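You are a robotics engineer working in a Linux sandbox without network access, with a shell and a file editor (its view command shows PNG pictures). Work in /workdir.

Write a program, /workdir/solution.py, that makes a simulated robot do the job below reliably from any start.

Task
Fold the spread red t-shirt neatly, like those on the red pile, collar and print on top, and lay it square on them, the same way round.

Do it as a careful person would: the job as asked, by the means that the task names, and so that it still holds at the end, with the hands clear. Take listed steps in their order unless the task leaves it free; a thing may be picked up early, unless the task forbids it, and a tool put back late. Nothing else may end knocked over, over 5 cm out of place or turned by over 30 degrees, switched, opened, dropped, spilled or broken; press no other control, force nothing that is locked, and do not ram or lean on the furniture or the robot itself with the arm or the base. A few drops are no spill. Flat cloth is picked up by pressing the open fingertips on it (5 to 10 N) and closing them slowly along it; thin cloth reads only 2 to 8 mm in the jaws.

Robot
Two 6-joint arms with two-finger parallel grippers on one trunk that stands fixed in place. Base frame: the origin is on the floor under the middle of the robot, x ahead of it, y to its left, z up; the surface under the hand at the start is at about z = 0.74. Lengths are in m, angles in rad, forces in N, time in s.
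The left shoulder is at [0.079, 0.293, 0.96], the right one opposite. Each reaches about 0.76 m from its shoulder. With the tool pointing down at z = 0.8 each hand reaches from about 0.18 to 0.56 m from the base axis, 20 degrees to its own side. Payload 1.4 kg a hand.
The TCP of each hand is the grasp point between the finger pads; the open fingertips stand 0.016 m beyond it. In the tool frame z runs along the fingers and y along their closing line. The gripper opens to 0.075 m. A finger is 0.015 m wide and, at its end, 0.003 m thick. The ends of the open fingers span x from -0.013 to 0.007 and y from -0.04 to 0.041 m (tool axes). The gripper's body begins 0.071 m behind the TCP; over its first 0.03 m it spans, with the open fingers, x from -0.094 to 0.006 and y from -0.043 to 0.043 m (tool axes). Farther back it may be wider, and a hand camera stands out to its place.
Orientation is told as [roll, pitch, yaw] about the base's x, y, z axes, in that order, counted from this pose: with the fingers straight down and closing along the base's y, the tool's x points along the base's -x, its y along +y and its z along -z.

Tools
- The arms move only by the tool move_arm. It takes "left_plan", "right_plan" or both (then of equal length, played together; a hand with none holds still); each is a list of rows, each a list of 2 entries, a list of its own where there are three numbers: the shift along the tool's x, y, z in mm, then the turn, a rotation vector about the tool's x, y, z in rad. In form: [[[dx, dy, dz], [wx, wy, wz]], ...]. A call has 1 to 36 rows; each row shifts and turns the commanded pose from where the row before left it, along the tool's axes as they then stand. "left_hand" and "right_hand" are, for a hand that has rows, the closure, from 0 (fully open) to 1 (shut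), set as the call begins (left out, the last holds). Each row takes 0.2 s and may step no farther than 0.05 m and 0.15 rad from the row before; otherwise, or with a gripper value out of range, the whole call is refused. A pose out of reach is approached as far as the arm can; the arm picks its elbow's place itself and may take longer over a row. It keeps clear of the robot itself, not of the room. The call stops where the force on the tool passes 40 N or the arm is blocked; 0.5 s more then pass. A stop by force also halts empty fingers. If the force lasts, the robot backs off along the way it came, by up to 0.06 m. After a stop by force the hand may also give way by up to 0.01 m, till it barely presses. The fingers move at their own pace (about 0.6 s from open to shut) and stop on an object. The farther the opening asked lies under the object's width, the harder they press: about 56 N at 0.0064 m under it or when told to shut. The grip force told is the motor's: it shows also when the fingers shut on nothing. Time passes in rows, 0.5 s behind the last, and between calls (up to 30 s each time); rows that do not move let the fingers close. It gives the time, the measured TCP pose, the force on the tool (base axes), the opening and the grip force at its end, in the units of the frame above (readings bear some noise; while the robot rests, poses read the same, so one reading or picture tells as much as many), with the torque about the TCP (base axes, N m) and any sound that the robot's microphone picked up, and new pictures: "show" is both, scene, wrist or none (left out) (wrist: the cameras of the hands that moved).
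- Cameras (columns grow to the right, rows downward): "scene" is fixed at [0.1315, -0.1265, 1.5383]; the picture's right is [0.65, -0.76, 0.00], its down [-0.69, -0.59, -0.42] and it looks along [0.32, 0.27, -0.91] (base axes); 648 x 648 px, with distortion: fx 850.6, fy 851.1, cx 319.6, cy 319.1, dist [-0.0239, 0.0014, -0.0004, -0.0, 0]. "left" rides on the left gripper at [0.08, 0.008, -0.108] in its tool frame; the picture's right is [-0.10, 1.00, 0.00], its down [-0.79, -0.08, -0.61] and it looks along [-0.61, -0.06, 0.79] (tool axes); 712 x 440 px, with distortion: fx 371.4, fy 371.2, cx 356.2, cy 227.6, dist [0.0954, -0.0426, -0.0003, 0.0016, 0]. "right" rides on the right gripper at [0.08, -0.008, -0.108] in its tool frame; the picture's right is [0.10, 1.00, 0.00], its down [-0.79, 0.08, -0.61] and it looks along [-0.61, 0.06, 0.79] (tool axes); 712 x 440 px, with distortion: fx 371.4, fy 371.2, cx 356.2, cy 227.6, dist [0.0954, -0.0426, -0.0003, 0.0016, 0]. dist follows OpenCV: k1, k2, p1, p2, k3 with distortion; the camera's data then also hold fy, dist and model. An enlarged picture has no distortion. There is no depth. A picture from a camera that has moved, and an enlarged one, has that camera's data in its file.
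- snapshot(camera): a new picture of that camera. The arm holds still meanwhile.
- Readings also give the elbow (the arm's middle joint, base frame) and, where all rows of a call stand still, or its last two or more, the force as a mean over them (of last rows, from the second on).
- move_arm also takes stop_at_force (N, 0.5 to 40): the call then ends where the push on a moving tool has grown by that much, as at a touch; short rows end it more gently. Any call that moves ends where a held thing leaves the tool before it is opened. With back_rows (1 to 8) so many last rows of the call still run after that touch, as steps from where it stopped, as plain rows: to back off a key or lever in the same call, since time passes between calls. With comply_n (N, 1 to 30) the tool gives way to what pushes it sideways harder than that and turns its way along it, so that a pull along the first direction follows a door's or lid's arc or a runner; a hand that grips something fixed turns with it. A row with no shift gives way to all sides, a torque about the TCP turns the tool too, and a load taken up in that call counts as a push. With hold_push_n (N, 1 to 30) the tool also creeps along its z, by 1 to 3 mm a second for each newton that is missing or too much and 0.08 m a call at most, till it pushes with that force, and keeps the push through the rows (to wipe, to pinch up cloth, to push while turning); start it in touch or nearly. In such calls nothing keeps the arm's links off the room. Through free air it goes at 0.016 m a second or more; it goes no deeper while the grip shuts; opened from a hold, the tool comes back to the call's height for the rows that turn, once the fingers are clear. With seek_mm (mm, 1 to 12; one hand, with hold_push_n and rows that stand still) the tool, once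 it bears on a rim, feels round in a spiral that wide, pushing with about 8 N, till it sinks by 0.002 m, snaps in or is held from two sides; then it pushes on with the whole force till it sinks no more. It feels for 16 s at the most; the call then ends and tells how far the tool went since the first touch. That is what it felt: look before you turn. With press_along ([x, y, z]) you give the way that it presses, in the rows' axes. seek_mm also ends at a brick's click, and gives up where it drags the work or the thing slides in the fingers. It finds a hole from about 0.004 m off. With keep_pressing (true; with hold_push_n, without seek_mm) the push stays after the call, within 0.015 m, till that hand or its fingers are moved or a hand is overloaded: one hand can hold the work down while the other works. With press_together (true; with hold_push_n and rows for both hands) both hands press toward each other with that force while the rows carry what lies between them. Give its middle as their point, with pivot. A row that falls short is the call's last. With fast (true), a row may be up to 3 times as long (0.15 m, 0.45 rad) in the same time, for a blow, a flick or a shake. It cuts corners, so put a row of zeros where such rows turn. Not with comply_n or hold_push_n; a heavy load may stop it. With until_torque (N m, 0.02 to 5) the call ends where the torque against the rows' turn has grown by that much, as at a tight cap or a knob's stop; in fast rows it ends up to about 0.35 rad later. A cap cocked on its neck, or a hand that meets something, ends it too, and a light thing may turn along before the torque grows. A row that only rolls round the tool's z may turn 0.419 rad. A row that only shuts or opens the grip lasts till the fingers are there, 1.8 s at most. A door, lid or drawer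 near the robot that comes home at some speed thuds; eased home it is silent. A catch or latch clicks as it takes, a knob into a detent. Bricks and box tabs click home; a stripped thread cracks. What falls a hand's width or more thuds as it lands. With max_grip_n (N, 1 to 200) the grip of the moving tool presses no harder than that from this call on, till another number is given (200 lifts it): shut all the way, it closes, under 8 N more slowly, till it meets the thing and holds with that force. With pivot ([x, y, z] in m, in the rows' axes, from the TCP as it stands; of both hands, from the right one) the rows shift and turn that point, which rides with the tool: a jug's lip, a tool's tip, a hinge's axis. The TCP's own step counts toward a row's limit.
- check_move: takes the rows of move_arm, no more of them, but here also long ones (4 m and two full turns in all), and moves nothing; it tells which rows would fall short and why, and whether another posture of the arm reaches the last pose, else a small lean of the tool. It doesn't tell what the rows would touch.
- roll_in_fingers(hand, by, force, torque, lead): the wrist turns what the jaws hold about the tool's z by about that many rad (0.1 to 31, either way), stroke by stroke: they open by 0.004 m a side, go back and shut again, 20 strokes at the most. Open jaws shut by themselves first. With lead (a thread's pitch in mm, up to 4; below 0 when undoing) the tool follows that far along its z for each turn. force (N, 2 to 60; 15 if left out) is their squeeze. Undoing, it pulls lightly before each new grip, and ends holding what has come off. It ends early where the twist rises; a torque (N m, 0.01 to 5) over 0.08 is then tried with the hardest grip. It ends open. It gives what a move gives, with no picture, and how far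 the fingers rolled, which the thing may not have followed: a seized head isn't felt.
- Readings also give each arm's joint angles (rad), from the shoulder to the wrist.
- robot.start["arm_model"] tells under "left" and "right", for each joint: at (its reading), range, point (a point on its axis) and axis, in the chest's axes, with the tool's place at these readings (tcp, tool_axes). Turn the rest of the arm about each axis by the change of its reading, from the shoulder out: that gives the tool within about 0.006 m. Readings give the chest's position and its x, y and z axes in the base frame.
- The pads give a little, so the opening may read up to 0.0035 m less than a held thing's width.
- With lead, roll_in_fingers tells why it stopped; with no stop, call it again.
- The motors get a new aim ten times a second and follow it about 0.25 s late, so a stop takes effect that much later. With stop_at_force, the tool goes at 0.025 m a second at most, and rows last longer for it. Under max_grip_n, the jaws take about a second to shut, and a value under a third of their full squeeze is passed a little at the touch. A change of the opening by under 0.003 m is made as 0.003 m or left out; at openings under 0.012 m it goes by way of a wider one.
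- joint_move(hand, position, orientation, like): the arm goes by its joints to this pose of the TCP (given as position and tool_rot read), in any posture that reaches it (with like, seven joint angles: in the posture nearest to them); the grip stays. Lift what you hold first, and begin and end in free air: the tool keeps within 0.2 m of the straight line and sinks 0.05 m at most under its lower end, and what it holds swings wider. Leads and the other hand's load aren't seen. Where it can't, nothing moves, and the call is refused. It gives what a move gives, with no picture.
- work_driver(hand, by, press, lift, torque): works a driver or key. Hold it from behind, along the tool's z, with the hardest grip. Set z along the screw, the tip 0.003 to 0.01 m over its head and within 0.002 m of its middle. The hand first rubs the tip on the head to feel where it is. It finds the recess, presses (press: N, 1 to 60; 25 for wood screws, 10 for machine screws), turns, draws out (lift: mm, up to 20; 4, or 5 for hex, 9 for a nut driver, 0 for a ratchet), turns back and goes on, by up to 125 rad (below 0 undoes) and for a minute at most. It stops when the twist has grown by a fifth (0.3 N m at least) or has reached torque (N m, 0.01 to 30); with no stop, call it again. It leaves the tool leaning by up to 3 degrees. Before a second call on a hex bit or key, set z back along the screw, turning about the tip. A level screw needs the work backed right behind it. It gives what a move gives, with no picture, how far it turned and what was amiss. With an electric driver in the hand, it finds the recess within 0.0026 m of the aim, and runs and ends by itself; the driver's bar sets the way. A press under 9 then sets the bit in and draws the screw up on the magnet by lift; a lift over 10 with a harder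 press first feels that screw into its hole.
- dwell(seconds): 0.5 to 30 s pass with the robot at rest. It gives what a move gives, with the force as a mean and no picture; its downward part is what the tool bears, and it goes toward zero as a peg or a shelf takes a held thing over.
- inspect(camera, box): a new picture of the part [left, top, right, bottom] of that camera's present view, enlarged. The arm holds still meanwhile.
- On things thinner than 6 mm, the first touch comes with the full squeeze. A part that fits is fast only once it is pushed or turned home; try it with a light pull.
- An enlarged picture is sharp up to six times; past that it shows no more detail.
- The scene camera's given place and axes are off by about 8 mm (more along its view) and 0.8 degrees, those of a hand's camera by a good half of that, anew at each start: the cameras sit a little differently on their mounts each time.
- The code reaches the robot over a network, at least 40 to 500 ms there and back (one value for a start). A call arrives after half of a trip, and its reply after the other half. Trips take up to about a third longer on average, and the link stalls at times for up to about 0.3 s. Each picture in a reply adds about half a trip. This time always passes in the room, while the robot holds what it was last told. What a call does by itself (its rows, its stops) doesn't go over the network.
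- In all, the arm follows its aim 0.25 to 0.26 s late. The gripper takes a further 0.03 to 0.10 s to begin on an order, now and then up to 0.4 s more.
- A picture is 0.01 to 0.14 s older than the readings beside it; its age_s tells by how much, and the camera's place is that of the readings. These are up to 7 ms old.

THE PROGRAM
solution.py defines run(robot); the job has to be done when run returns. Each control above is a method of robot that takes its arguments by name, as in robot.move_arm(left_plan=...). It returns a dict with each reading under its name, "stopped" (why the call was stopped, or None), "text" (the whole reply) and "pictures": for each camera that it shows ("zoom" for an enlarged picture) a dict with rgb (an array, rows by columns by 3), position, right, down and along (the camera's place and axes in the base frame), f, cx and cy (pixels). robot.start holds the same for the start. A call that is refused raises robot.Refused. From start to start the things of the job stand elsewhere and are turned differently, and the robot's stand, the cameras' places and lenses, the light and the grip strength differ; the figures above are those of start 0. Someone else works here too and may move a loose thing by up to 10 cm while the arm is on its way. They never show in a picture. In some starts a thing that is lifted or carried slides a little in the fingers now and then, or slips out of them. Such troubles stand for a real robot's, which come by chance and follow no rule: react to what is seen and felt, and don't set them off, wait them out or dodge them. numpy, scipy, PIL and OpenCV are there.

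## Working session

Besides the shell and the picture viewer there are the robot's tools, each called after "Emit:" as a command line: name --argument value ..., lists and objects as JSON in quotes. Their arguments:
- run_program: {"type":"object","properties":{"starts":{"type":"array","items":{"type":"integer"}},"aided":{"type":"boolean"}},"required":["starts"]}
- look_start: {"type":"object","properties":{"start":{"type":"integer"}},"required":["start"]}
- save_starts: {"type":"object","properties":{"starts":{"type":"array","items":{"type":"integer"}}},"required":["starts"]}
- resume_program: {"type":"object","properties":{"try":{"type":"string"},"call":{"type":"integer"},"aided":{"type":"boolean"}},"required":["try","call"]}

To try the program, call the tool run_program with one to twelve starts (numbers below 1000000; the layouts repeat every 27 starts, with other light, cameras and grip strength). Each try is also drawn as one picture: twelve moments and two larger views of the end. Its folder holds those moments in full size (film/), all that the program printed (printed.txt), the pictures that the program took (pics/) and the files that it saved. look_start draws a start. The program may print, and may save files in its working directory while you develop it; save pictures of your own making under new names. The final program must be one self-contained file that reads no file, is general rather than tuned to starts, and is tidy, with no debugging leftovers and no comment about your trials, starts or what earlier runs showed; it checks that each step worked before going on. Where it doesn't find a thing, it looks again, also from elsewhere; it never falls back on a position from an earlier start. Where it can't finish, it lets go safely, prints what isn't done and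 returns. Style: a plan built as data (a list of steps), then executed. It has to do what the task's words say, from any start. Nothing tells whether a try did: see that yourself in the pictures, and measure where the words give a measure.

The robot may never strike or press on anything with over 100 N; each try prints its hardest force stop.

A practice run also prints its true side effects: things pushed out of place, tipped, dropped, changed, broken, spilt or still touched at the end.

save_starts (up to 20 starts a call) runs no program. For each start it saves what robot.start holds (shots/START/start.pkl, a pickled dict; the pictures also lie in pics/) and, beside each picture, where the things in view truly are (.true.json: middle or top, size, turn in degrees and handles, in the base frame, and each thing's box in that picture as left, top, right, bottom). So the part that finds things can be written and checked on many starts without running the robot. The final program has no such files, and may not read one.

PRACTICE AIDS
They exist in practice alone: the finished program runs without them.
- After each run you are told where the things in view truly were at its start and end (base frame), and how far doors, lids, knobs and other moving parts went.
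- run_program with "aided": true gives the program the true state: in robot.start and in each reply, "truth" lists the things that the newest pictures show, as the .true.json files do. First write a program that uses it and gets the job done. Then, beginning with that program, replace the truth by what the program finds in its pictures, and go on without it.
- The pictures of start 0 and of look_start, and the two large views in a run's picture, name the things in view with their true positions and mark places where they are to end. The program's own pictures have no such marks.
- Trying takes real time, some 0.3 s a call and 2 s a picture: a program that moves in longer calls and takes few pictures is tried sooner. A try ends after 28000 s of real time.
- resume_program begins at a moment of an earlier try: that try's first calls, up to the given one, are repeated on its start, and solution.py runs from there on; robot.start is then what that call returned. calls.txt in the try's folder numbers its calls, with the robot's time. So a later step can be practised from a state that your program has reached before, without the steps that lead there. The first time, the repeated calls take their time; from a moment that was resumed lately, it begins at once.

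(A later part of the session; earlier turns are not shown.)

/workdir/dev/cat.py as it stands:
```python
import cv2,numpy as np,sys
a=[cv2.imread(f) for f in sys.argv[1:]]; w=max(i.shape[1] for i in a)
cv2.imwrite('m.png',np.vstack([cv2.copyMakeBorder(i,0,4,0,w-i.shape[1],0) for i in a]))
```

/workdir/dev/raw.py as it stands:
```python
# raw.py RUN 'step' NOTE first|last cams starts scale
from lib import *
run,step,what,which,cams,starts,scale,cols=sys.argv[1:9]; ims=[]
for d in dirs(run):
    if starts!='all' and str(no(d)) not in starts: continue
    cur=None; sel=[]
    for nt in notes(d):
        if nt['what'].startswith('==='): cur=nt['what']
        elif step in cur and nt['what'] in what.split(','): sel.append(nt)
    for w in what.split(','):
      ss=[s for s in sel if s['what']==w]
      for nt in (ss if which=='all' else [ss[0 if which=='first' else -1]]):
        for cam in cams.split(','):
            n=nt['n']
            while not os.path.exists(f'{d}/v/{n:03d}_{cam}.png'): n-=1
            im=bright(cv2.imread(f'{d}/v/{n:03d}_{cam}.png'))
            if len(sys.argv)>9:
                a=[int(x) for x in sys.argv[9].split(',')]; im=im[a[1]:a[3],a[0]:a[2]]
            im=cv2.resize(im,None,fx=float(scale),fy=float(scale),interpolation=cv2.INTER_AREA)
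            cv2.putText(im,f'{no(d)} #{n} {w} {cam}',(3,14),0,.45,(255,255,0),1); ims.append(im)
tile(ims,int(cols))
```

View /workdir/dev/m.png

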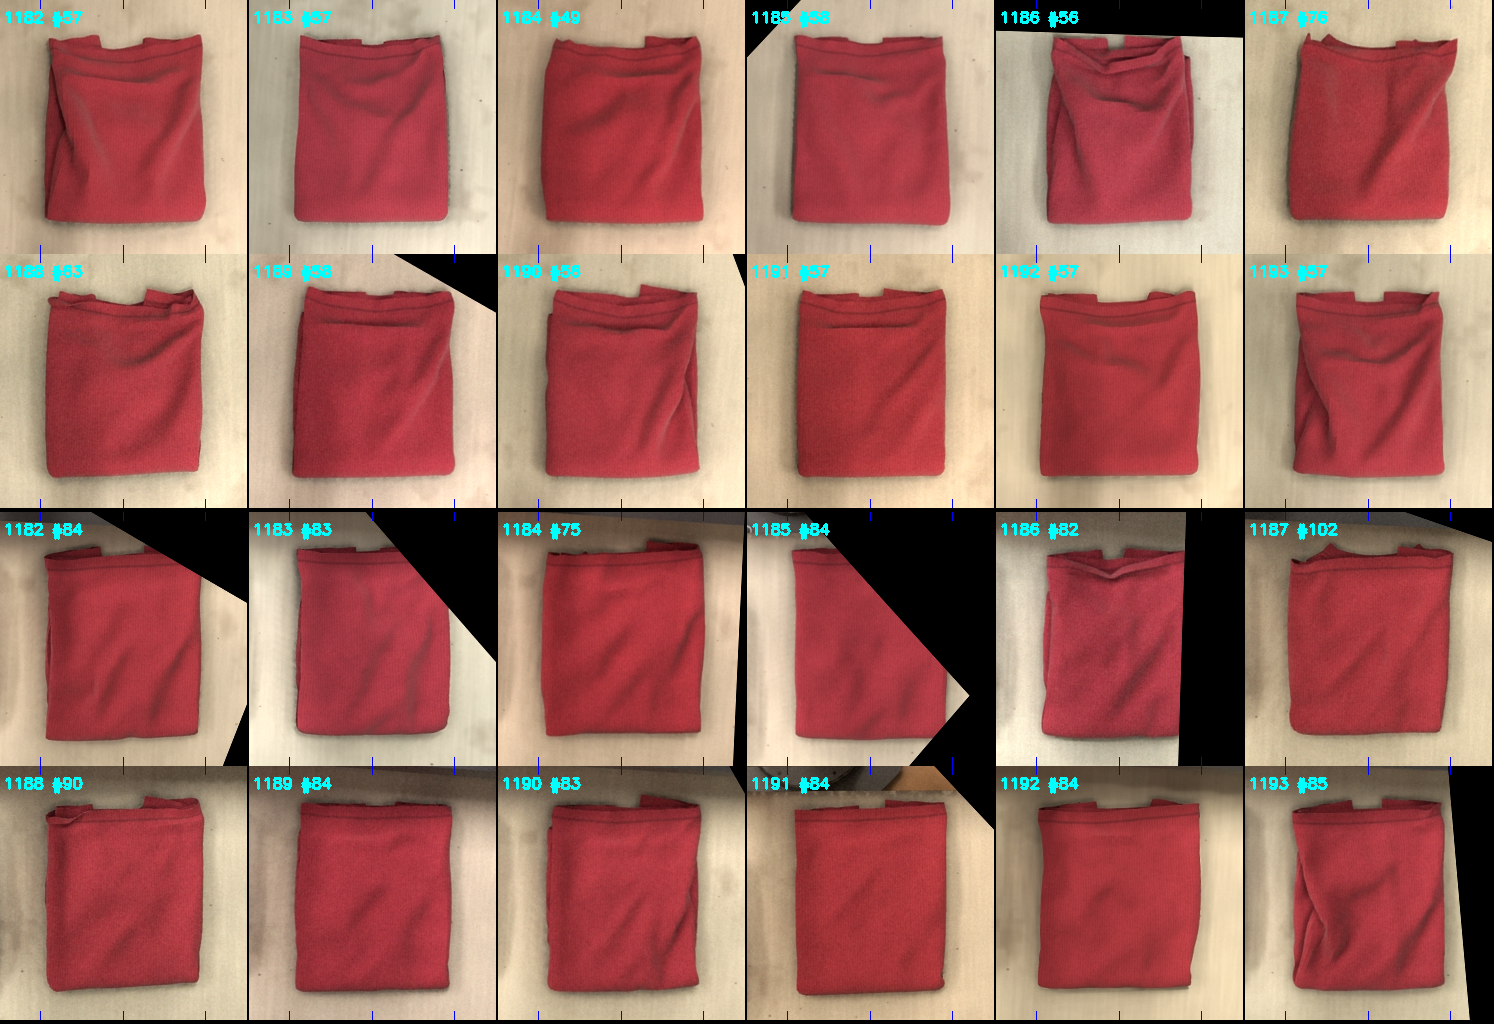

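```bash
cd /workdir/dev && python3 raw.py 037 'lay the' approached first left all 0.62 6 150,60,560,400; cp m.png m1.png; python3 raw.py 037 'lay the' pinched first left all 0.62 6 150,60,560,400; cp m.png m2.png; python3 cat.py m1.png m2.png; for r in 036 037; do for d in ../runs/${r}_*; do awk '/=== lay the/{p=1} p&&/\* level/{print FILENAME, $0; exit}' $d/log.txt | sed -E 's/.*start([0-9]+).*level/\1/; s/array//g; s/shirt//; s/ +/ /g'; done; done
```

```text
1170 {'left': ([ 6.053, -0.25 , 1.45 ]), 'right': ([2.514, 0.14 , 2.39 ])} [ 0.336 0.133 3.09 0.242 0.195 -0.053]
1171 {'left': ([3.749, 0.283, 2.117]), 'right': ([2.793, 0.31 , 2.694])} [ 0.332 0.138 3.111 0.244 0.192 -0.024]
1172 {'left': ([5.065, 0.645, 2.371]), 'right': ([ 3.917, -0.059, 1.839])} [ 0.329 0.134 3.124 0.243 0.195 -0.068]
1173 {'left': ([4.42 , 0.499, 2.154]), 'right': ([ 4.022, -0.153, 2.063])} [0.337 0.135 3.125 0.237 0.197 0.032]
1174 {'left': ([ 6.577, -0.285, 1.258]), 'right': ([ 3.432, -0.189, 1.871])} [0.334 0.132 3.116 0.246 0.204 0.042]
1175 {'left': ([5.229, 0.196, 2.239]), 'right': ([ 2.997, -0.024, 1.962])} [ 0.328 0.143 3.138 0.233 0.195 -0.047]
1176 {'left': ([6.226, 0.301, 2.373]), 'right': ([ 4.712, -0.563, 1.659])} [ 0.33 0.134 3.125 0.235 0.183 -0.044]
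1177 {'left': ([4.807, 0.621, 2.071]), 'right': ([2.63 , 0.303, 2.374])} [0.328 0.142 3.174 0.233 0.207 0.13 ]
1178 {'left': ([4.5 , 0.65 , 2.644]), 'right': ([ 4.94 , -0.109, 2.155])} [0.334 0.139 3.117 0.234 0.2 0.056]
1179 {'left': ([ 5.477, -0.256, 1.581]), 'right': ([ 3.122, -0.116, 2.211])} [ 0.332 0.134 3.148 0.24 0.191 -0.052]
1180 {'left': ([ 6.362, -0.22 , 1.435]), 'right': ([ 3.989, -0.219, 1.959])} [ 0.33 0.136 3.132 0.244 0.191 -0.056]
1181 {'left': ([5.098, 0.289, 2.02 ]), 'right': ([ 6.017, -0.308, 1.814])} [0.338 0.137 3.141 0.241 0.205 0.002]
1182 {'left': ([5.565, 0.055, 1.864]), 'right': ([4.425, 1.184, 3.655])} [ 0.319 0.142 3.184 0.242 0.197 -0.007]
1183 {'left': ([4.446, 0.213, 1.987]), 'right': ([ 3.718, -0.334, 2.081])} [ 0.325 0.14 3.175 0.232 0.19 -0.026]
1184 {'left': ([ 6.346, -0.08 , 1.659]), 'right': ([ 4.383, -0.11 , 1.998])} [0.321 0.141 3.21 0.228 0.206 0.041]
1185 {'left': ([ 4.364, -0.074, 1.286]), 'right': ([5.209, 0.46 , 2.651])} [0.33 0.141 3.147 0.242 0.194 0.013]
1186 {'left': ([ 0.96 , -0.498, 1.134]), 'right': ([2.839, 0.389, 2.453])} [ 0.327 0.14 3.164 0.237 0.192 -0.058]
1187 {'left': ([3.395, 0.65 , 2.429]), 'right': ([4.395, 0.574, 2.879])} [0.325 0.142 3.181 0.227 0.206 0.062]
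1188 {'left': ([ 2.219, -0.3 , 1.575]), 'right': ([ 5.551, -0.524, 1.334])} [0.33 0.142 3.148 0.228 0.2 0.025]
1189 {'left': ([6.35 , 0.054, 2.122]), 'right': ([4.394, 0.362, 2.599])} [0.319 0.14 3.219 0.239 0.199 0.011]
1190 {'left': ([6.222, 0.497, 2.417]), 'right': ([ 5.14 , -0.058, 2.563])} [0.32 0.14 3.214 0.239 0.191 0.035]
1191 {'left': ([ 4.996, -0.289, 1.453]), 'right': ([ 3.539, -0.195, 1.97 ])} [0.323 0.14 3.141 0.245 0.193 0.025]
1192 {'left': ([ 0.421, -0.467, 1.357]), 'right': ([4.761, 0.683, 2.797])} [ 0.324 0.143 3.204 0.231 0.205 -0.025]
1193 {'left': ([5.986, 0.155, 1.826]), 'right': ([4.325, 0.982, 3.142])} [ 0.327 0.138 3.199 0.234 0.19 -0.011]
```

View /workdir/dev/m.png

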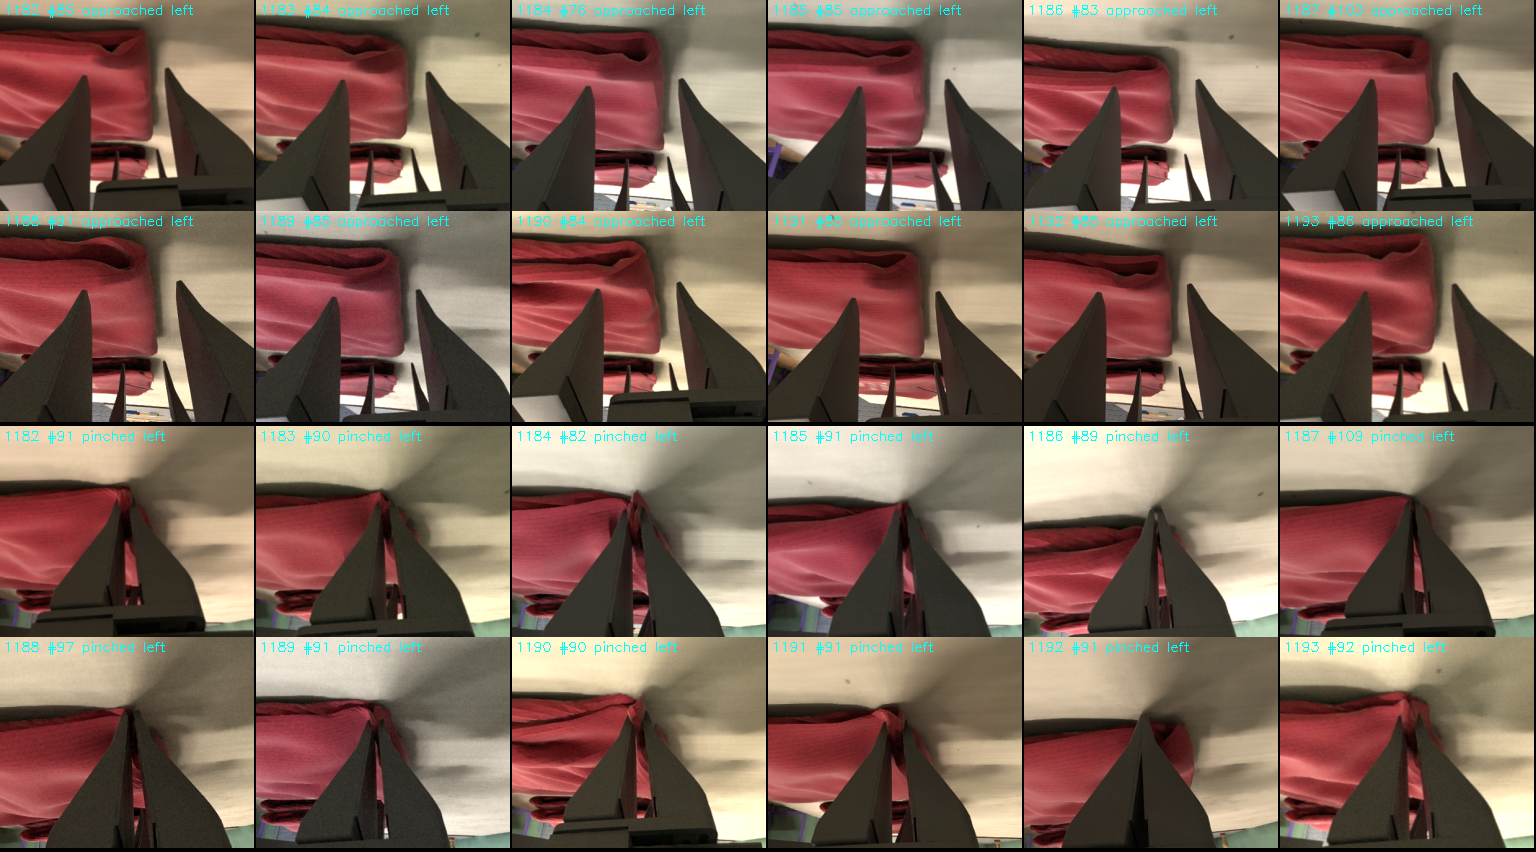

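```bash
cd /workdir && wc -l src/*.py && cat src/c_job.py
```

```text
  324 src/a_motion.py
  310 src/b_vision.py
  636 src/c_job.py
 1270 total


# ---------------------------------------------------------------- where to press on cloth to slide it

SIGN = {"left": 1, "right": -1}
SHOULDERS = {"left": np.array([0.079, 0.293]), "right": np.array([0.079, -0.293])}
REACH = 0.56                                # of a hand on the table, from its shoulder
PATCH = 0.015


def cuts(cells, velocity):
    """Straight cuts through sliding cloth, as rows of normal, offset and the push that has to cross
    the cut if no hand lies beyond it. Cloth buckles where that push is great."""
    drag = velocity / (np.linalg.norm(velocity, axis=1, keepdims=True) + 1e-9)
    rows = []
    for angle in np.arange(24) * np.pi / 12:
        (depth, side), (push, shear) = (cells @ spin(angle)).T, (drag @ spin(angle)).T
        for offset in np.arange(depth.min() + 0.02, depth.max() - 0.02, 0.02):
            line, beyond = side[np.abs(depth - offset) < 0.75 * PATCH], depth > offset
            ends = np.array([[line.min() - PATCH / 2], [line.max() + PATCH / 2]])
            moments = (side[beyond] - ends) @ push[beyond] - (depth[beyond] - offset) @ shear[beyond]
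            rows.append([*unit(angle), offset, 1.5 * PATCH * (moments / (line - ends).sum(axis=1)).max()])
    return np.array(rows)


def passing(points, start, ends):
    """How near the lines from the start to the ends come to the points, and on which side these lie."""
    line, off = ends - start, points - start
    share = np.clip((off * line).sum(-1) / (line * line).sum(-1), 0, 1)
    return (np.linalg.norm(off - share[..., None] * line, axis=-1),
            line[..., 0] * off[..., 1] - line[..., 1] * off[..., 0])


def pressing_spots(shape, target):
    """For each hand the spot of the cloth, within reach all the way, that pulls the rest along best."""
    cells = np.stack(np.meshgrid(*[np.arange(-22, 23) * PATCH] * 2), -1).reshape(-1, 2)
    depth = shape.moved(np.zeros(2), 0.0).distance(cells)
    cells, spots = cells[depth < 0], cells[(depth < -0.02) & (cells[:, 0] < shape.SOLID)]
    shift, turning = target.middle - shape.middle, (target.heading - shape.heading) * cells[:, ::-1] * [-1, 1]
    table = np.vstack([cuts(cells, turning + shift @ spin(shape.toward(target, share).heading))
                       for share in (0.1, 0.9)])
    unheld = 1.0 * (spots @ table[:, :2].T < table[:, 2] + 0.01)
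    places = np.array([s.middle + spots @ spin(s.heading).T for s in (shape, shape.toward(target, 0.5), target)])
    left, right = (np.flatnonzero(((np.linalg.norm(places - SHOULDERS[h], axis=-1) < REACH)
                                   & (places[..., 0] > PLATE_FRONT + 0.06)).all(axis=0)) for h in HANDS)
    if not (len(left) and len(right)):
        return None
    at_left, at_right = places[:, left, None], places[:, None, right]
    near_left, side_left = passing(at_right, SHOULDERS["left"], at_left)
    near_right, side_right = passing(at_left, SHOULDERS["right"], at_right)
    apart = np.linalg.norm(at_left - at_right, axis=-1)[0]
    clash = ((np.minimum(near_left, near_right) < 0.08) | ((side_left > 0) & (side_right < 0))).any(axis=0)
    cost = ((unheld[left] * np.maximum(table[:, 3], 0) ** 5) @ unheld[right].T) ** 0.2 - 0.03 * apart
    cost[clash | (apart < 0.19)] = np.inf
    i, j = np.unravel_index(cost.argmin(), cost.shape)
    if not np.isfinite(cost[i, j]):
        return None
    return {"left": spots[left[i]] + [shape.MIDDLE, 0], "right": spots[right[j]] + [shape.MIDDLE, 0]}


# ---------------------------------------------------------------- handling cloth

PARK = {h: Goal([0.33, 0.44 * s], 0.95, yaw=-1.1 * s, firm=0.05) for h, s in SIGN.items()}
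NEARLY_SHUT = 0.006
EMPTY = 0.0005                              # jaws that read less hold nothing
PINCH_PUSH = 6
WIPE = 0.02                                 # by which opening jaws brush the pinched bit of cloth flat


class Grip:
    """A pinch across the cloth's edge, with one finger on the cloth and one on the table beside it."""

    def __init__(self, point, outward, outer, opening, outside=0.013, follow=1.0):
        self.point = point                  # of the edge, in the shape's axes
        self.outward = outward              # the way off the cloth, in the shape's axes
        self.outer = outer                  # the sign, along the tool's y, of the finger on the table
        self.opening = opening
        self.outside = outside              # how far off the edge that finger stands
        self.follow = follow                # 1 keeps the inner finger in place as the jaws shut
        self.drop = 0.002                   # by which the outer fingertip comes down ahead of the inner
        self.tilt = 0.0
        self.least = 0.0015                 # what the jaws read when they hold all layers

    def lean(self, drop):
        return -self.outer * drop / self.opening

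    def way_out(self, shape):
        return unit(shape.heading + self.outward)

    def goal(self, shape, rise, firm=1.0):
        return Goal(shape.at(*self.point) + self.way_out(shape) * (self.outside - self.opening / 2),
                    shape.heights[0] + rise, wrap(shape.heading + self.outward - self.outer * np.pi / 2),
                    self.lean(self.drop), self.tilt, care=(2, 30, 1), firm=firm)


class LayeredGrip(Grip):
    """A pinch of several layers, close beside the other hand. It has to be levelled on them by feel."""

    def __init__(self, point, outer, opening, outside, follow, drop, least, bias):
        super().__init__(point, np.pi, outer, opening, outside, follow)
        self.drop, self.tilt, self.least = drop, 0.45, least
        self.bias = bias                    # by which the outer fingertip is set lower than level


class Handler:
    """Looks at the shirt and the pile, and slides, pinches, carries and lets go of cloth."""

    def __init__(self, robot):
        self.body = Body(robot)
        self.eyes = Eyes(self.body)
        self.shirt = None
        self.pile = None
        self.seen = []                      # the views of the last look with the arms aside

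    def glance(self, goals, show="wrist", **options):
        self.body.move(goals, show=show, **options)
        return self.eyes.views()

    def overlook(self, place):
        """Views of this place from each hand that gets over it, one after the other."""
        views = []
        for hand in HANDS:
            way = place - SHOULDERS[hand]
            if np.linalg.norm(way) < REACH + 0.02:
                bearing = np.arctan2(way[1], way[0])
                goal = Goal(place - 0.08 * unit(bearing), 0.97, bearing, tilt=-0.3, firm=0.1)
                views += [v for v in self.glance({**PARK, hand: goal}, gaps={hand: NEARLY_SHUT}) if v.name == hand]
        return views

    def find(self, shape, others, closely=False):
        """Takes the arms aside and finds the shape anew; from nearby too, if that is asked or needed."""
        self.seen = self.glance(PARK, show="both")
        places = [[shape.middle] * closely, [shape.middle], [shape.middle + [0, y] for y in (-0.12, 0.12)]]
        for look_from, enough in zip(places, (0.6, 0.45, 0.35)):
            self.seen += [view for place in look_from for view in self.overlook(place)]
            found = self.eyes.search(self.seen, shape, 0.2, 0.8, others)
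            if found:
                found, share = self.eyes.refine(self.seen, found, others)
                NOTE(self, "found", share)
                if share > enough:
                    return found
        raise Failure("the cloth is not to be seen in the shape that it should have")

    def find_shirt(self):
        self.shirt = self.find(self.shirt, [self.pile])
        NOTE(self, "look", self.eyes.astray(self.seen, self.shirt, [self.pile]))

    def find_pile(self):
        self.note_pile(self.find(self.pile, [self.shirt] if self.shirt else [], closely=True))
        NOTE(self, "pile")

    def note_pile(self, pile):
        self.pile = pile
        half = np.r_[0.122, 0.108, pile.heights[1] + 0.01 - TABLE_Z]
        self.body.planner.obstacles = [(np.r_[pile.middle, TABLE_Z], half)]

    def track(self, views, swing, **options):
        """The shirt's place fitted anew, with its sizes kept, and the share of the borders that it meets."""
        spread = np.r_[0.02, 0.02, swing, 0 * self.shirt.sizes]
        return self.eyes.refine(views, self.shirt, [self.pile], spread, **options)

    def approach(self, waypoints, shape, **options):
        """Brings the hands to just above their work, and makes sure that it is still there."""
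        self.body.move(waypoints, show="both", **options)
        if self.body.reading["stopped"]:
            raise Setback("an arm was stopped on its way")
        views = self.eyes.views()
        NOTE(self, "approached", self.eyes.bare(views, shape))
        if self.eyes.bare(views, shape) > 0.003:
            raise Setback("the cloth has been moved")
        return views

    def downward(self, hands):
        """The way to the table in the tools' axes."""
        way = -sum(self.body.pose(h)[1][2] for h in hands)
        return (way / np.linalg.norm(way)).tolist()

    def press(self, hands, force):
        """Lets the hands sink till they bear on the table with this force."""
        body = self.body
        for rows in (10, 4, 4, 4, 4, 4):
            before = {h: body.tip(h)[2] for h in hands}
            body.wait(hands, rows, hold_push_n=force, press_along=self.downward(hands))
            if all(before[h] - 0.004 < body.tip(h)[2] < TABLE_Z + 0.018 for h in hands):
                return

    def drag(self, stages, push):
        """Takes hands that bear on the table through the stages, and makes up for what they trail."""
        body = self.body
        body.shove(stages, 0.02, hold_push_n=push)
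        for hand, goal in stages[-1].items():
            goal.tip[2] = body.tip(hand)[2]
        if max(np.linalg.norm(g.tip - body.tip(h)) for h, g in stages[-1].items()) > 0.008:
            body.shove(stages[-1:], 0.02, hold_push_n=push)

    def slide(self, target, spots):
        """Presses a hand on each spot of the shirt and slides it to the target."""
        body, shirt = self.body, self.shirt
        angle, packed = target.heading - shirt.heading, isinstance(shirt, Packet)

        def goals(spots, share, heights, firm=1.0):
            return {h: Goal(shirt.toward(target, share).at(*spots[h]), heights[h], -0.8 * s + (share - 0.5) * angle,
                            care=(1.5, 1, 1), firm=firm) for h, s in SIGN.items()}

        self.approach([goals(spots, 0, dict.fromkeys(HANDS, shirt.heights[-1] + rise), firm)
                       for rise, firm in ((0.09, 0.1), (0.045, 0.5), (0.025, 1.0), (0.015, 1.0))],
                      shirt, gaps=dict.fromkeys(HANDS, NEARLY_SHUT))
        self.press(HANDS, 4 if packed else 3)
        held, heights = {h: shirt.own(body.tip(h)[:2]) for h in HANDS}, {h: body.tip(h)[2] for h in HANDS}
        NOTE(self, "spots", spots, held)
        count = int(abs(angle) / 0.2) + 1
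        self.drag([goals(held, (i + 1) / count, heights) for i in range(count)], 4 if packed else 2)
        ends = {h: body.tip(h)[:2] for h in HANDS}
        body.move({h: body.here(h, rise=0.08, firm=0.3) for h in HANDS})
        self.shirt = target
        self.find_shirt()
        if packed:
            # The outline is nearly square, so a hand that kept its spot has to tell the quarter.
            quarters = [self.shirt.moved(self.shirt.middle, self.shirt.heading + k * np.pi / 2) for k in (0, -1, 1)]
            self.shirt = min(quarters, key=lambda s: min(np.linalg.norm(s.at(*held[h]) - ends[h]) for h in HANDS))
            if self.shirt is not quarters[0]:
                self.find_shirt()

    def place(self, x, y, heading, within, within_turn):
        """Slides the shirt, a quarter turn at a time, till it lies there."""
        for _ in range(6):
            target = self.shirt.changed([x, y, heading, *self.shirt.sizes])
            angle = abs(heading - self.shirt.heading)
            if (np.abs(target.values - self.shirt.values)[:2] < within).all() and angle < within_turn:
                return
            for share in np.array([1, 0.75, 0.5, 0.25]) / max(np.ceil(angle / 1.9), 1):
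                spots = pressing_spots(self.shirt, self.shirt.toward(target, share))
                if spots:
                    break
            else:
                raise Failure("the shirt is out of reach")
            self.slide(self.shirt.toward(target, share), spots)
        raise Failure("the shirt does not slide into place")

    def level(self, grips):
        """Rocks hands that bear on their outer fingertip to the inner one, then to where both bear."""
        body = self.body

        def heights(side):
            return {h: body.tip(h)[2] + side * g.outer * g.opening / 2 * body.pose(h)[1][2, 1]
                    for h, g in grips.items()}

        def rock(drops):
            goals = {h: body.here(h, care=(2, 30, 1)) for h in grips}
            for hand, goal in goals.items():
                goal.angles[1] = grips[hand].lean(drops[hand])
            body.shove([goals] * 4, 0.02, hold_push_n=PINCH_PUSH, press_along=self.downward(grips))

        table = heights(1)
        rock(dict.fromkeys(grips, -0.003))
        cloth = heights(-1)
        rock({h: cloth[h] - table[h] + g.bias for h, g in grips.items()})
        NOTE(self, "level", {h: np.array([cloth[h] - table[h], heights(-1)[h] - cloth[h], heights(1)[h] - table[h]]) * 1000 for h in grips})

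    def pinch(self, grips):
        """Presses the open fingertips on the cloth and shuts them. Tells where the inner ones stood."""
        body = self.body
        views = self.approach([{h: g.goal(self.shirt, rise, firm) for h, g in grips.items()}
                               for rise, firm in ((0.09, 0.1), (0.05, 0.5), (0.032, 1.0), (0.024, 1.0))],
                              self.shirt, gaps={h: g.opening for h, g in grips.items()})
        near = dict.fromkeys(grips, self.shirt)
        for view in views:
            if view.name in grips and isinstance(self.shirt, Shirt):
                shape, share = self.track([view], 0.01, focus=(body.tip(view.name)[:2], 0.16))
                near[view.name] = shape if share > 0.5 else self.shirt
        NOTE(self, "hover", {h: self.shirt.own(s.at(*grips[h].point)) - grips[h].point for h, s in near.items()})
        goals = {h: g.goal(near[h], 0.014) for h, g in grips.items()}
        body.move(goals)
        body.settle(goals, within=0.005)
        self.press(grips, PINCH_PUSH)
        layered = {h: g for h, g in grips.items() if isinstance(g, LayeredGrip)}
        if layered:
            self.level(layered)
        before, ways = {h: body.tip(h)[:2] for h in grips}, {h: g.way_out(self.shirt) for h, g in grips.items()}
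        poses = {}
        for hand, grip in grips.items():
            (p, R), shift = body.aim[hand], np.r_[ways[hand], 0] * grip.follow * (NEARLY_SHUT - grip.opening) / 2
< truncated lines 288-360 >
...2))
                    for h, s in SIGN.items()}

        return goals


# ---------------------------------------------------------------- the steps

# Poses from which the left hand, and mirrored the right, view the spread shirt: along, across, z, yaw, tilt.
SURVEY = [(0.20, 0.21, 0.90, -1.9, 0.3), (0.08, 0.17, 0.90, -0.9, 0.0), (0.07, 0.15, 0.85, 0.0, -0.1),
          (0.20, 0.14, 0.90, 1.0, 0.0), (0.30, 0.16, 0.84, -0.4, 0.1)]
# Where the hands look from, one pair of places after the other, till shirt and pile are found.
LOOKOUTS = [((0.33, 0.44), (0.3, -0.46)), ((0.33, 0.2), (0.33, -0.25)), ((0.42, 0.25), (0.36, -0.6))]
PILE_TOP = TABLE_Z + 0.041
PILE_NEAR = -0.13                           # the y at which both hands reach the pile
FOLDED = 0.245                              # the length of a folded shirt

# How a hand folds its part of a side in: the point of the edge that it takes and that edge's slant, the line
# that it mirrors the point on, how far it pulls toward the hem, its arc's height, and its wipe at the end.
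Flap = namedtuple("Flap", "point slant line pull arc wipe bow")
CUFF = Flap((0.3595, 0.269), -0.53, 0.117, 0.012, 0.121, 0.03, 0.014)
SEAM = Flap((0.022, 0.182), 0.0, 0.099, 0.009, 0.05, WIPE, 0.0)
DRAWN_TO = 0.088                            # the x that the hem's place is drawn to as the hem is lifted
HEM_LEAST = 0.0019
HEM_END = 0.507                             # from where the hem was to where it is laid
HEM_INSET = 0.015
HEM_TAUT, CREASE_TAUT = 0.013, 0.014
TRIM = 0.002                                # by which the left hand is kept back against the right


class Job(Handler):
    def __init__(self, robot):
        super().__init__(robot)
        self.home = None                    # where the pile stood before it was pushed

    def survey(self):
        """Finds shirt and pile, and calibrates cameras and arms on the shirt's outline."""
        spread = Shirt([0.22, 0, 0] + [OPEN] * 4, (TABLE_Z + 0.002,))
        stack = Packet([0.35, -0.46, 0, 0.226, 0.2, 0.09], (TABLE_Z + 0.008, PILE_TOP - 0.006))
        first = []
        for left, right in LOOKOUTS:
            first += self.glance({"left": Goal(left, 0.95, yaw=-1.1, firm=0.05),
                                  "right": Goal(right, 0.96, tilt=-0.45, firm=0.1)}, show="both")
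            shirt = self.eyes.search(first, spread, 0.35, 0.8)
            pile = shirt and self.eyes.search(first, stack, 0.3, 0.0, [shirt])
            if pile:
                break
        else:
            raise Failure("the pile is not to be seen" if shirt else "the shirt is not to be seen")
        views = list(first)
        for along, across, z, yaw, tilt in SURVEY:
            x, y = shirt.at(along)
            views += self.glance({h: Goal([max(x, 0.29), np.clip(y, -0.08, 0.08) + s * across], z, s * yaw, 0, tilt,
                                          firm=0.1) for h, s in SIGN.items()})
        shirt, share = self.eyes.calibrate(views, shirt, [pile])
        if share < 0.55:
            raise Setback("the views of the shirt do not agree")
        self.shirt, self.seen = shirt, first
        self.note_pile(self.eyes.refine(first, pile, [shirt], np.r_[0.03, 0.03, 0.1, 0, 0, 0])[0])
        NOTE(self, "survey", share, np.degrees(self.eyes.errors["left"][6:]), np.degrees(self.eyes.errors["right"][6:]))
        if self.eyes.printed(first, shirt) > 0.001:
            raise Failure("the shirt lies with its print up")

    def fold_side(self, side):
        """One hand takes the cuff, the other the side seam at the hem, and both swing that side over."""
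        body = self.body
        flaps = dict(zip(HANDS[::side], (CUFF, SEAM)))
        held = self.hold(lambda _: {h: Grip(np.multiply(f.point, [1, side]), side * (np.pi / 2 - f.slant), side, 0.036)
                                    for h, f in flaps.items()})
        shirt = self.shirt
        begin = {h: shirt.own(body.tip(h)[:2]) for h in HANDS}
        end = {h: np.array([held[h][0] - f.pull, 2 * side * f.line - held[h][1]]) for h, f in flaps.items()}
        second = (shirt.sizes < OPEN / 2).any()

        def goals(angle):
            share = (1 - np.cos(angle)) / 2
            return {h: Goal(shirt.at(*(begin[h] + share * (end[h] - begin[h]) - [f.bow * np.sin(angle), 0])),
                            TABLE_Z + 0.012 + share * (0.016 if second and f is CUFF else 0.01) + f.arc * np.sin(angle),
                            shirt.heading - side * f.slant * np.cos(angle), care=(1, 1, 0.5)) for h, f in flaps.items()}

        arc = [goals(angle) for angle in np.linspace(0, np.pi, 11)]
        self.try_lift(arc[1:4], stride=0.03)
        self.carry(arc[4:9], stride=0.03)
        self.carry(arc[9:], stride=0.03)
        body.settle(arc[-1], within=0.004)
        NOTE(self, "over", {h: shirt.own(body.tip(h)[:2]) - end[h] for h in HANDS})
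        self.release({h: unit(shirt.heading - side * np.pi / 2) * f.wipe for h, f in flaps.items()}, 0.02)
        self.shirt = Shirt(shirt.values, (TABLE_Z + 0.002, TABLE_Z + 0.007))
        self.shirt.sizes[1 - side:3 - side] = 0.1
        self.find_shirt()

    def fold_hem(self):
        """Lifts the hem high, which draws the collar within reach, and lays the hem on the collar."""
        body, opening, outside = self.body, 0.04, 0.013
        self.hold(lambda shirt: {h: LayeredGrip((0, s * (shirt.edge(s, 0) - HEM_INSET)), -s, opening, outside, 0, 0.0045, HEM_LEAST, 0)
                                 for h, s in SIGN.items()})
        shirt = self.shirt
        start, off = shirt.own((body.tip("left")[:2] + body.tip("right")[:2]) / 2)
        off += sum(s * (shirt.edge(s, SHOULDER) - shirt.edge(s, 0)) for s in (1, -1)) / 2
        self.try_lift([{h: body.here(h, rise=0.04) for h in HANDS}])
        goals = self.abreast(shirt.edge(1, 0) + shirt.edge(-1, 0) - 2 * HEM_INSET + HEM_TAUT, off)
        self.shirt = shirt.moved(shirt.at(Shirt.MIDDLE + DRAWN_TO - shirt.values[0]), shirt.heading)
        self.carry([goals(shirt, start - 0.01, 0.86, 0), goals(self.shirt, 0.163, 0.99, 0),
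                    goals(self.shirt, 0.275, 0.96, 0)], stride=0.025, show="both")
        self.shirt = self.track(self.eyes.views(), 0.02, within=0.08, focus=(self.shirt.at(0.5), 0.15))[0]
        NOTE(self, "lifted")
        end = HEM_END - (opening - outside)
        self.carry([goals(self.shirt, *way) for way in
                    ((end - 0.125, 0.895, 0), (end - 0.07, 0.833, 0.2), (end - 0.03, 0.795, 0.2))],
                   stride=0.025, show="both")
        self.shirt = self.track(self.eyes.views(), 0.02, focus=(self.shirt.at(0.5), 0.15))[0]
        NOTE(self, "over")
        last = goals(self.shirt, end, 0.77, 0.2)
        self.carry([last], stride=0.012)
        body.settle(last, within=0.005)
        self.release(dict.fromkeys(HANDS, unit(self.shirt.heading) * WIPE))
        self.shirt = Packet([*self.shirt.at(HEM_END - FOLDED / 2), self.shirt.heading, FOLDED, 0.205, 0.0],
                            (TABLE_Z + 0.008, TABLE_Z + 0.022))
        self.find_shirt()

    def push_pile(self, y, within):
        """Pushes the pile sideways with the right hand's open fingertips, low down on its side."""
        body = self.body
        for _ in range(3):
            pile, side = self.pile, np.sign(y - self.pile.middle[1])
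            if abs(y - pile.middle[1]) < within:
                return

            def goal(y, back, z, firm=1.0):
                return {"right": Goal([pile.middle[0], y - side * (pile.edge(0) + 0.009 + back)], z,
                                      -side * (np.pi / 2 + 0.04), 0, -0.12, care=(10, 10, 1), firm=firm)}

            beside = pile.middle[1]
            self.approach([goal(beside, 0.035, 0.9, 0.1), goal(beside, 0.035, 0.84, 0.5)], pile, gaps={"right": MAX_GAP})
            body.move([goal(beside, 0.035, 0.775), goal(beside, 0.035, 0.76)])
            self.press(["right"], 3)
            low = body.tip("right")[2] + 0.012
            body.planner.obstacles = []
            body.move([goal(beside, 0.035, low + 0.005), goal(beside, 0.015, low), goal(y, 0, low)], stride=0.015)
            reached = y + body.tip("right")[1] - goal(y, 0, low)["right"].tip[1]
            NOTE(self, "pushed", reached - y)
            body.move([goal(reached, 0.025, low + 0.008), goal(reached, 0.05, 0.9, 0.1)])
            self.note_pile(pile.moved(np.array([pile.middle[0], reached]), 0.0))
            self.find_pile()

    def fetch_pile(self):
        self.find_pile()
        if self.home is None:
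            self.home = self.pile.middle
        self.push_pile(PILE_NEAR, 0.04)

    def lay_on_pile(self):
        """Takes the packet by its crease and drapes it on the pile from the far end, front up."""
        body, opening, outside = self.body, 0.05, 0.016
        self.find_shirt()

        def grips(packet):
            crease = -packet.sizes[0] / 2
            return {h: LayeredGrip((crease, -s * (packet.edge(crease) - 0.017)), s, opening, outside, 1, 0.007, 0.0034, -0.001)
                    for h, s in SIGN.items()}

        self.hold(grips)
        packet = self.shirt.moved(self.shirt.middle, self.shirt.heading - np.pi)
        start, off = packet.own((body.tip("left")[:2] + body.tip("right")[:2]) / 2)
        self.try_lift([{h: body.here(h, rise=0.045) for h in HANDS}], show="scene")
        if self.eyes.bare(self.eyes.views(), self.pile) > 0.003:
            body.move({h: body.here(h, rise=TABLE_Z + 0.015 - body.tip(h)[2]) for h in HANDS})
            raise Setback("the pile has been moved")
        NOTE(self, "raised", self.eyes.bare(self.eyes.views(), self.pile))
        span = np.linalg.norm(body.tip("left")[:2] - body.tip("right")[:2]) + CREASE_TAUT
        goals, bite = self.abreast(span, off), opening - outside
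        pile = self.pile.moved(self.pile.at(0.012, -0.002), self.pile.heading)
        high, far, end = PILE_TOP + FOLDED - bite - 0.039, 0.117, 0.6 * bite - 0.117
        way = [goals(packet, start, 0.88, 0.05), goals(packet, start + 0.02, high + 0.045, 0.1, 0, -TRIM)]
        way += [goals(pile, along, z, 0.1, TRIM, -TRIM) for along, z in
                ((far + 0.03, high + 0.045), (far + 0.03, high), (far - 0.05, high - 0.02),
                 (0.0, PILE_TOP + 0.115), (end + 0.04, PILE_TOP + 0.05))]
        last = goals(pile, end, PILE_TOP + 0.02, 0.1, TRIM)
        self.carry(way, stride=0.036, show="both")
        NOTE(self, "nearly")
        self.carry([last], stride=0.018)
        body.settle(last, within=0.004)
        self.shirt = Packet([*pile.values[:3], *packet.sizes], (PILE_TOP + 0.008, PILE_TOP + 0.022))  # DEV
        NOTE(self, "draped")
        self.release(dict.fromkeys(HANDS, unit(pile.heading) * -WIPE), 0.035)
        self.glance(PARK, show="both")  # DEV
        NOTE(self, "laid")
        self.shirt = None
        self.note_pile(Packet(self.pile.values, (self.pile.heights[0], PILE_TOP + 0.022)))
        self.find_pile()

    def return_pile(self):
        self.push_pile(self.home[1], 0.015)

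    def park(self):
        self.body.move(PARK, gaps=dict.fromkeys(HANDS, MAX_GAP))
        self.glance(PARK)  # DEV
        NOTE(self, "end")

    def is_spread(self):
        return self.eyes.astray(self.seen, self.shirt, [self.pile]) < 0.002

    def is_strip(self):
        folded = self.shirt.sizes[self.shirt.sizes < OPEN / 2]
        return self.is_spread() and (np.abs(folded - 0.1) < 0.04).all()

    def is_packet(self):
        return self.is_spread() and (np.abs(self.shirt.sizes[:2] - [FOLDED, 0.205]) < 0.045).all()

    def pile_is_near(self):
        return abs(self.pile.middle[1] - PILE_NEAR) < 0.04 and abs(self.pile.heading) < 0.3

    def lies_on_pile(self):
        NOTE(self, "checked", self.eyes.astray(self.seen, self.pile), self.eyes.printed(self.seen, self.pile))
        return (self.eyes.astray(self.seen, self.pile) < 0.001 and self.eyes.printed(self.seen, self.pile) > 0.0007
                and (np.abs(self.pile.sizes[:2] - [0.23, 0.205]) < 0.035).all())

    def pile_is_home(self):
        return np.linalg.norm(self.pile.middle - self.home) < 0.04 and abs(self.pile.heading) < 0.4

    def hands_are_clear(self):
        return all(self.body.tip(h)[2] > PILE_TOP + 0.1 for h in HANDS)

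    def perform(self, step):
        """Does one step and checks it. After a setback it lets go, looks again and begins anew."""
        for last in (False, False, True):
            try:
                if step.place:
                    NOTE(self, "=== slide " + step.name[-7:])
                    self.place(*step.place)
                NOTE(self, "=== " + step.name)
                step.action(self, *step.arguments)
                break
            except Setback as setback:
                NOTE(self, "setback", setback)
                if last:
                    raise
                self.let_go()
                if self.pile:
                    self.find_pile()
                if self.shirt:
                    self.find_shirt()
        if not step.check(self):
            raise Failure("it does not look as it should")

    def give_up(self):
        """Lets go, puts the pile back if it was moved, and takes the hands away."""
        tasks = [self.let_go] + [self.find_pile, self.return_pile] * (self.home is not None) + [self.let_go, self.park]
        for task in tasks:
            try:
                task()
            except (Failure, self.body.robot.Refused) as trouble:
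                print("Not done either:", task.__name__.replace("_", " "), "-", trouble)


# Where a step needs the shirt: x, y and heading of the hem's middle or the packet's, and the leeway in them.
Place = namedtuple("Place", "x y heading within within_turn")
Step = namedtuple("Step", "name place action arguments check")
TURNED = Place(0.33, 0.14, np.pi, (0.03, 0.025), 0.15)

PLAN = [
    Step("find the shirt and the pile", None, Job.survey, (), Job.is_spread),
    Step("fold the right side in", Place(0.228, 0.06, 0, (0.015, 0.025), 0.08), Job.fold_side, (-1,), Job.is_strip),
    Step("fold the left side in", Place(0.243, -0.06, 0, (0.012, 0.025), 0.08), Job.fold_side, (1,), Job.is_strip),
    Step("fold the hem up to the collar", Place(0.26, -0.035, 0, (0.028, 0.04), 0.11), Job.fold_hem, (), Job.is_packet),
    Step("push the pile within reach of both hands", TURNED, Job.fetch_pile, (), Job.pile_is_near),
    Step("lay the shirt on the pile", None, Job.lay_on_pile, (), Job.lies_on_pile),
    Step("push the pile back", None, Job.return_pile, (), Job.pile_is_home),
    Step("take the hands away", None, Job.park, (), Job.hands_are_clear),
]


def run(robot):
    job = Job(robot)
    for number, step in enumerate(PLAN):
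        try:
            job.perform(step)
        except (Failure, robot.Refused) as trouble:
            print("Could not", step.name + ":", trouble)
            print("Not done:", "; ".join(left.name for left in PLAN[number:-2] or [step]))
            job.give_up()
            return
```

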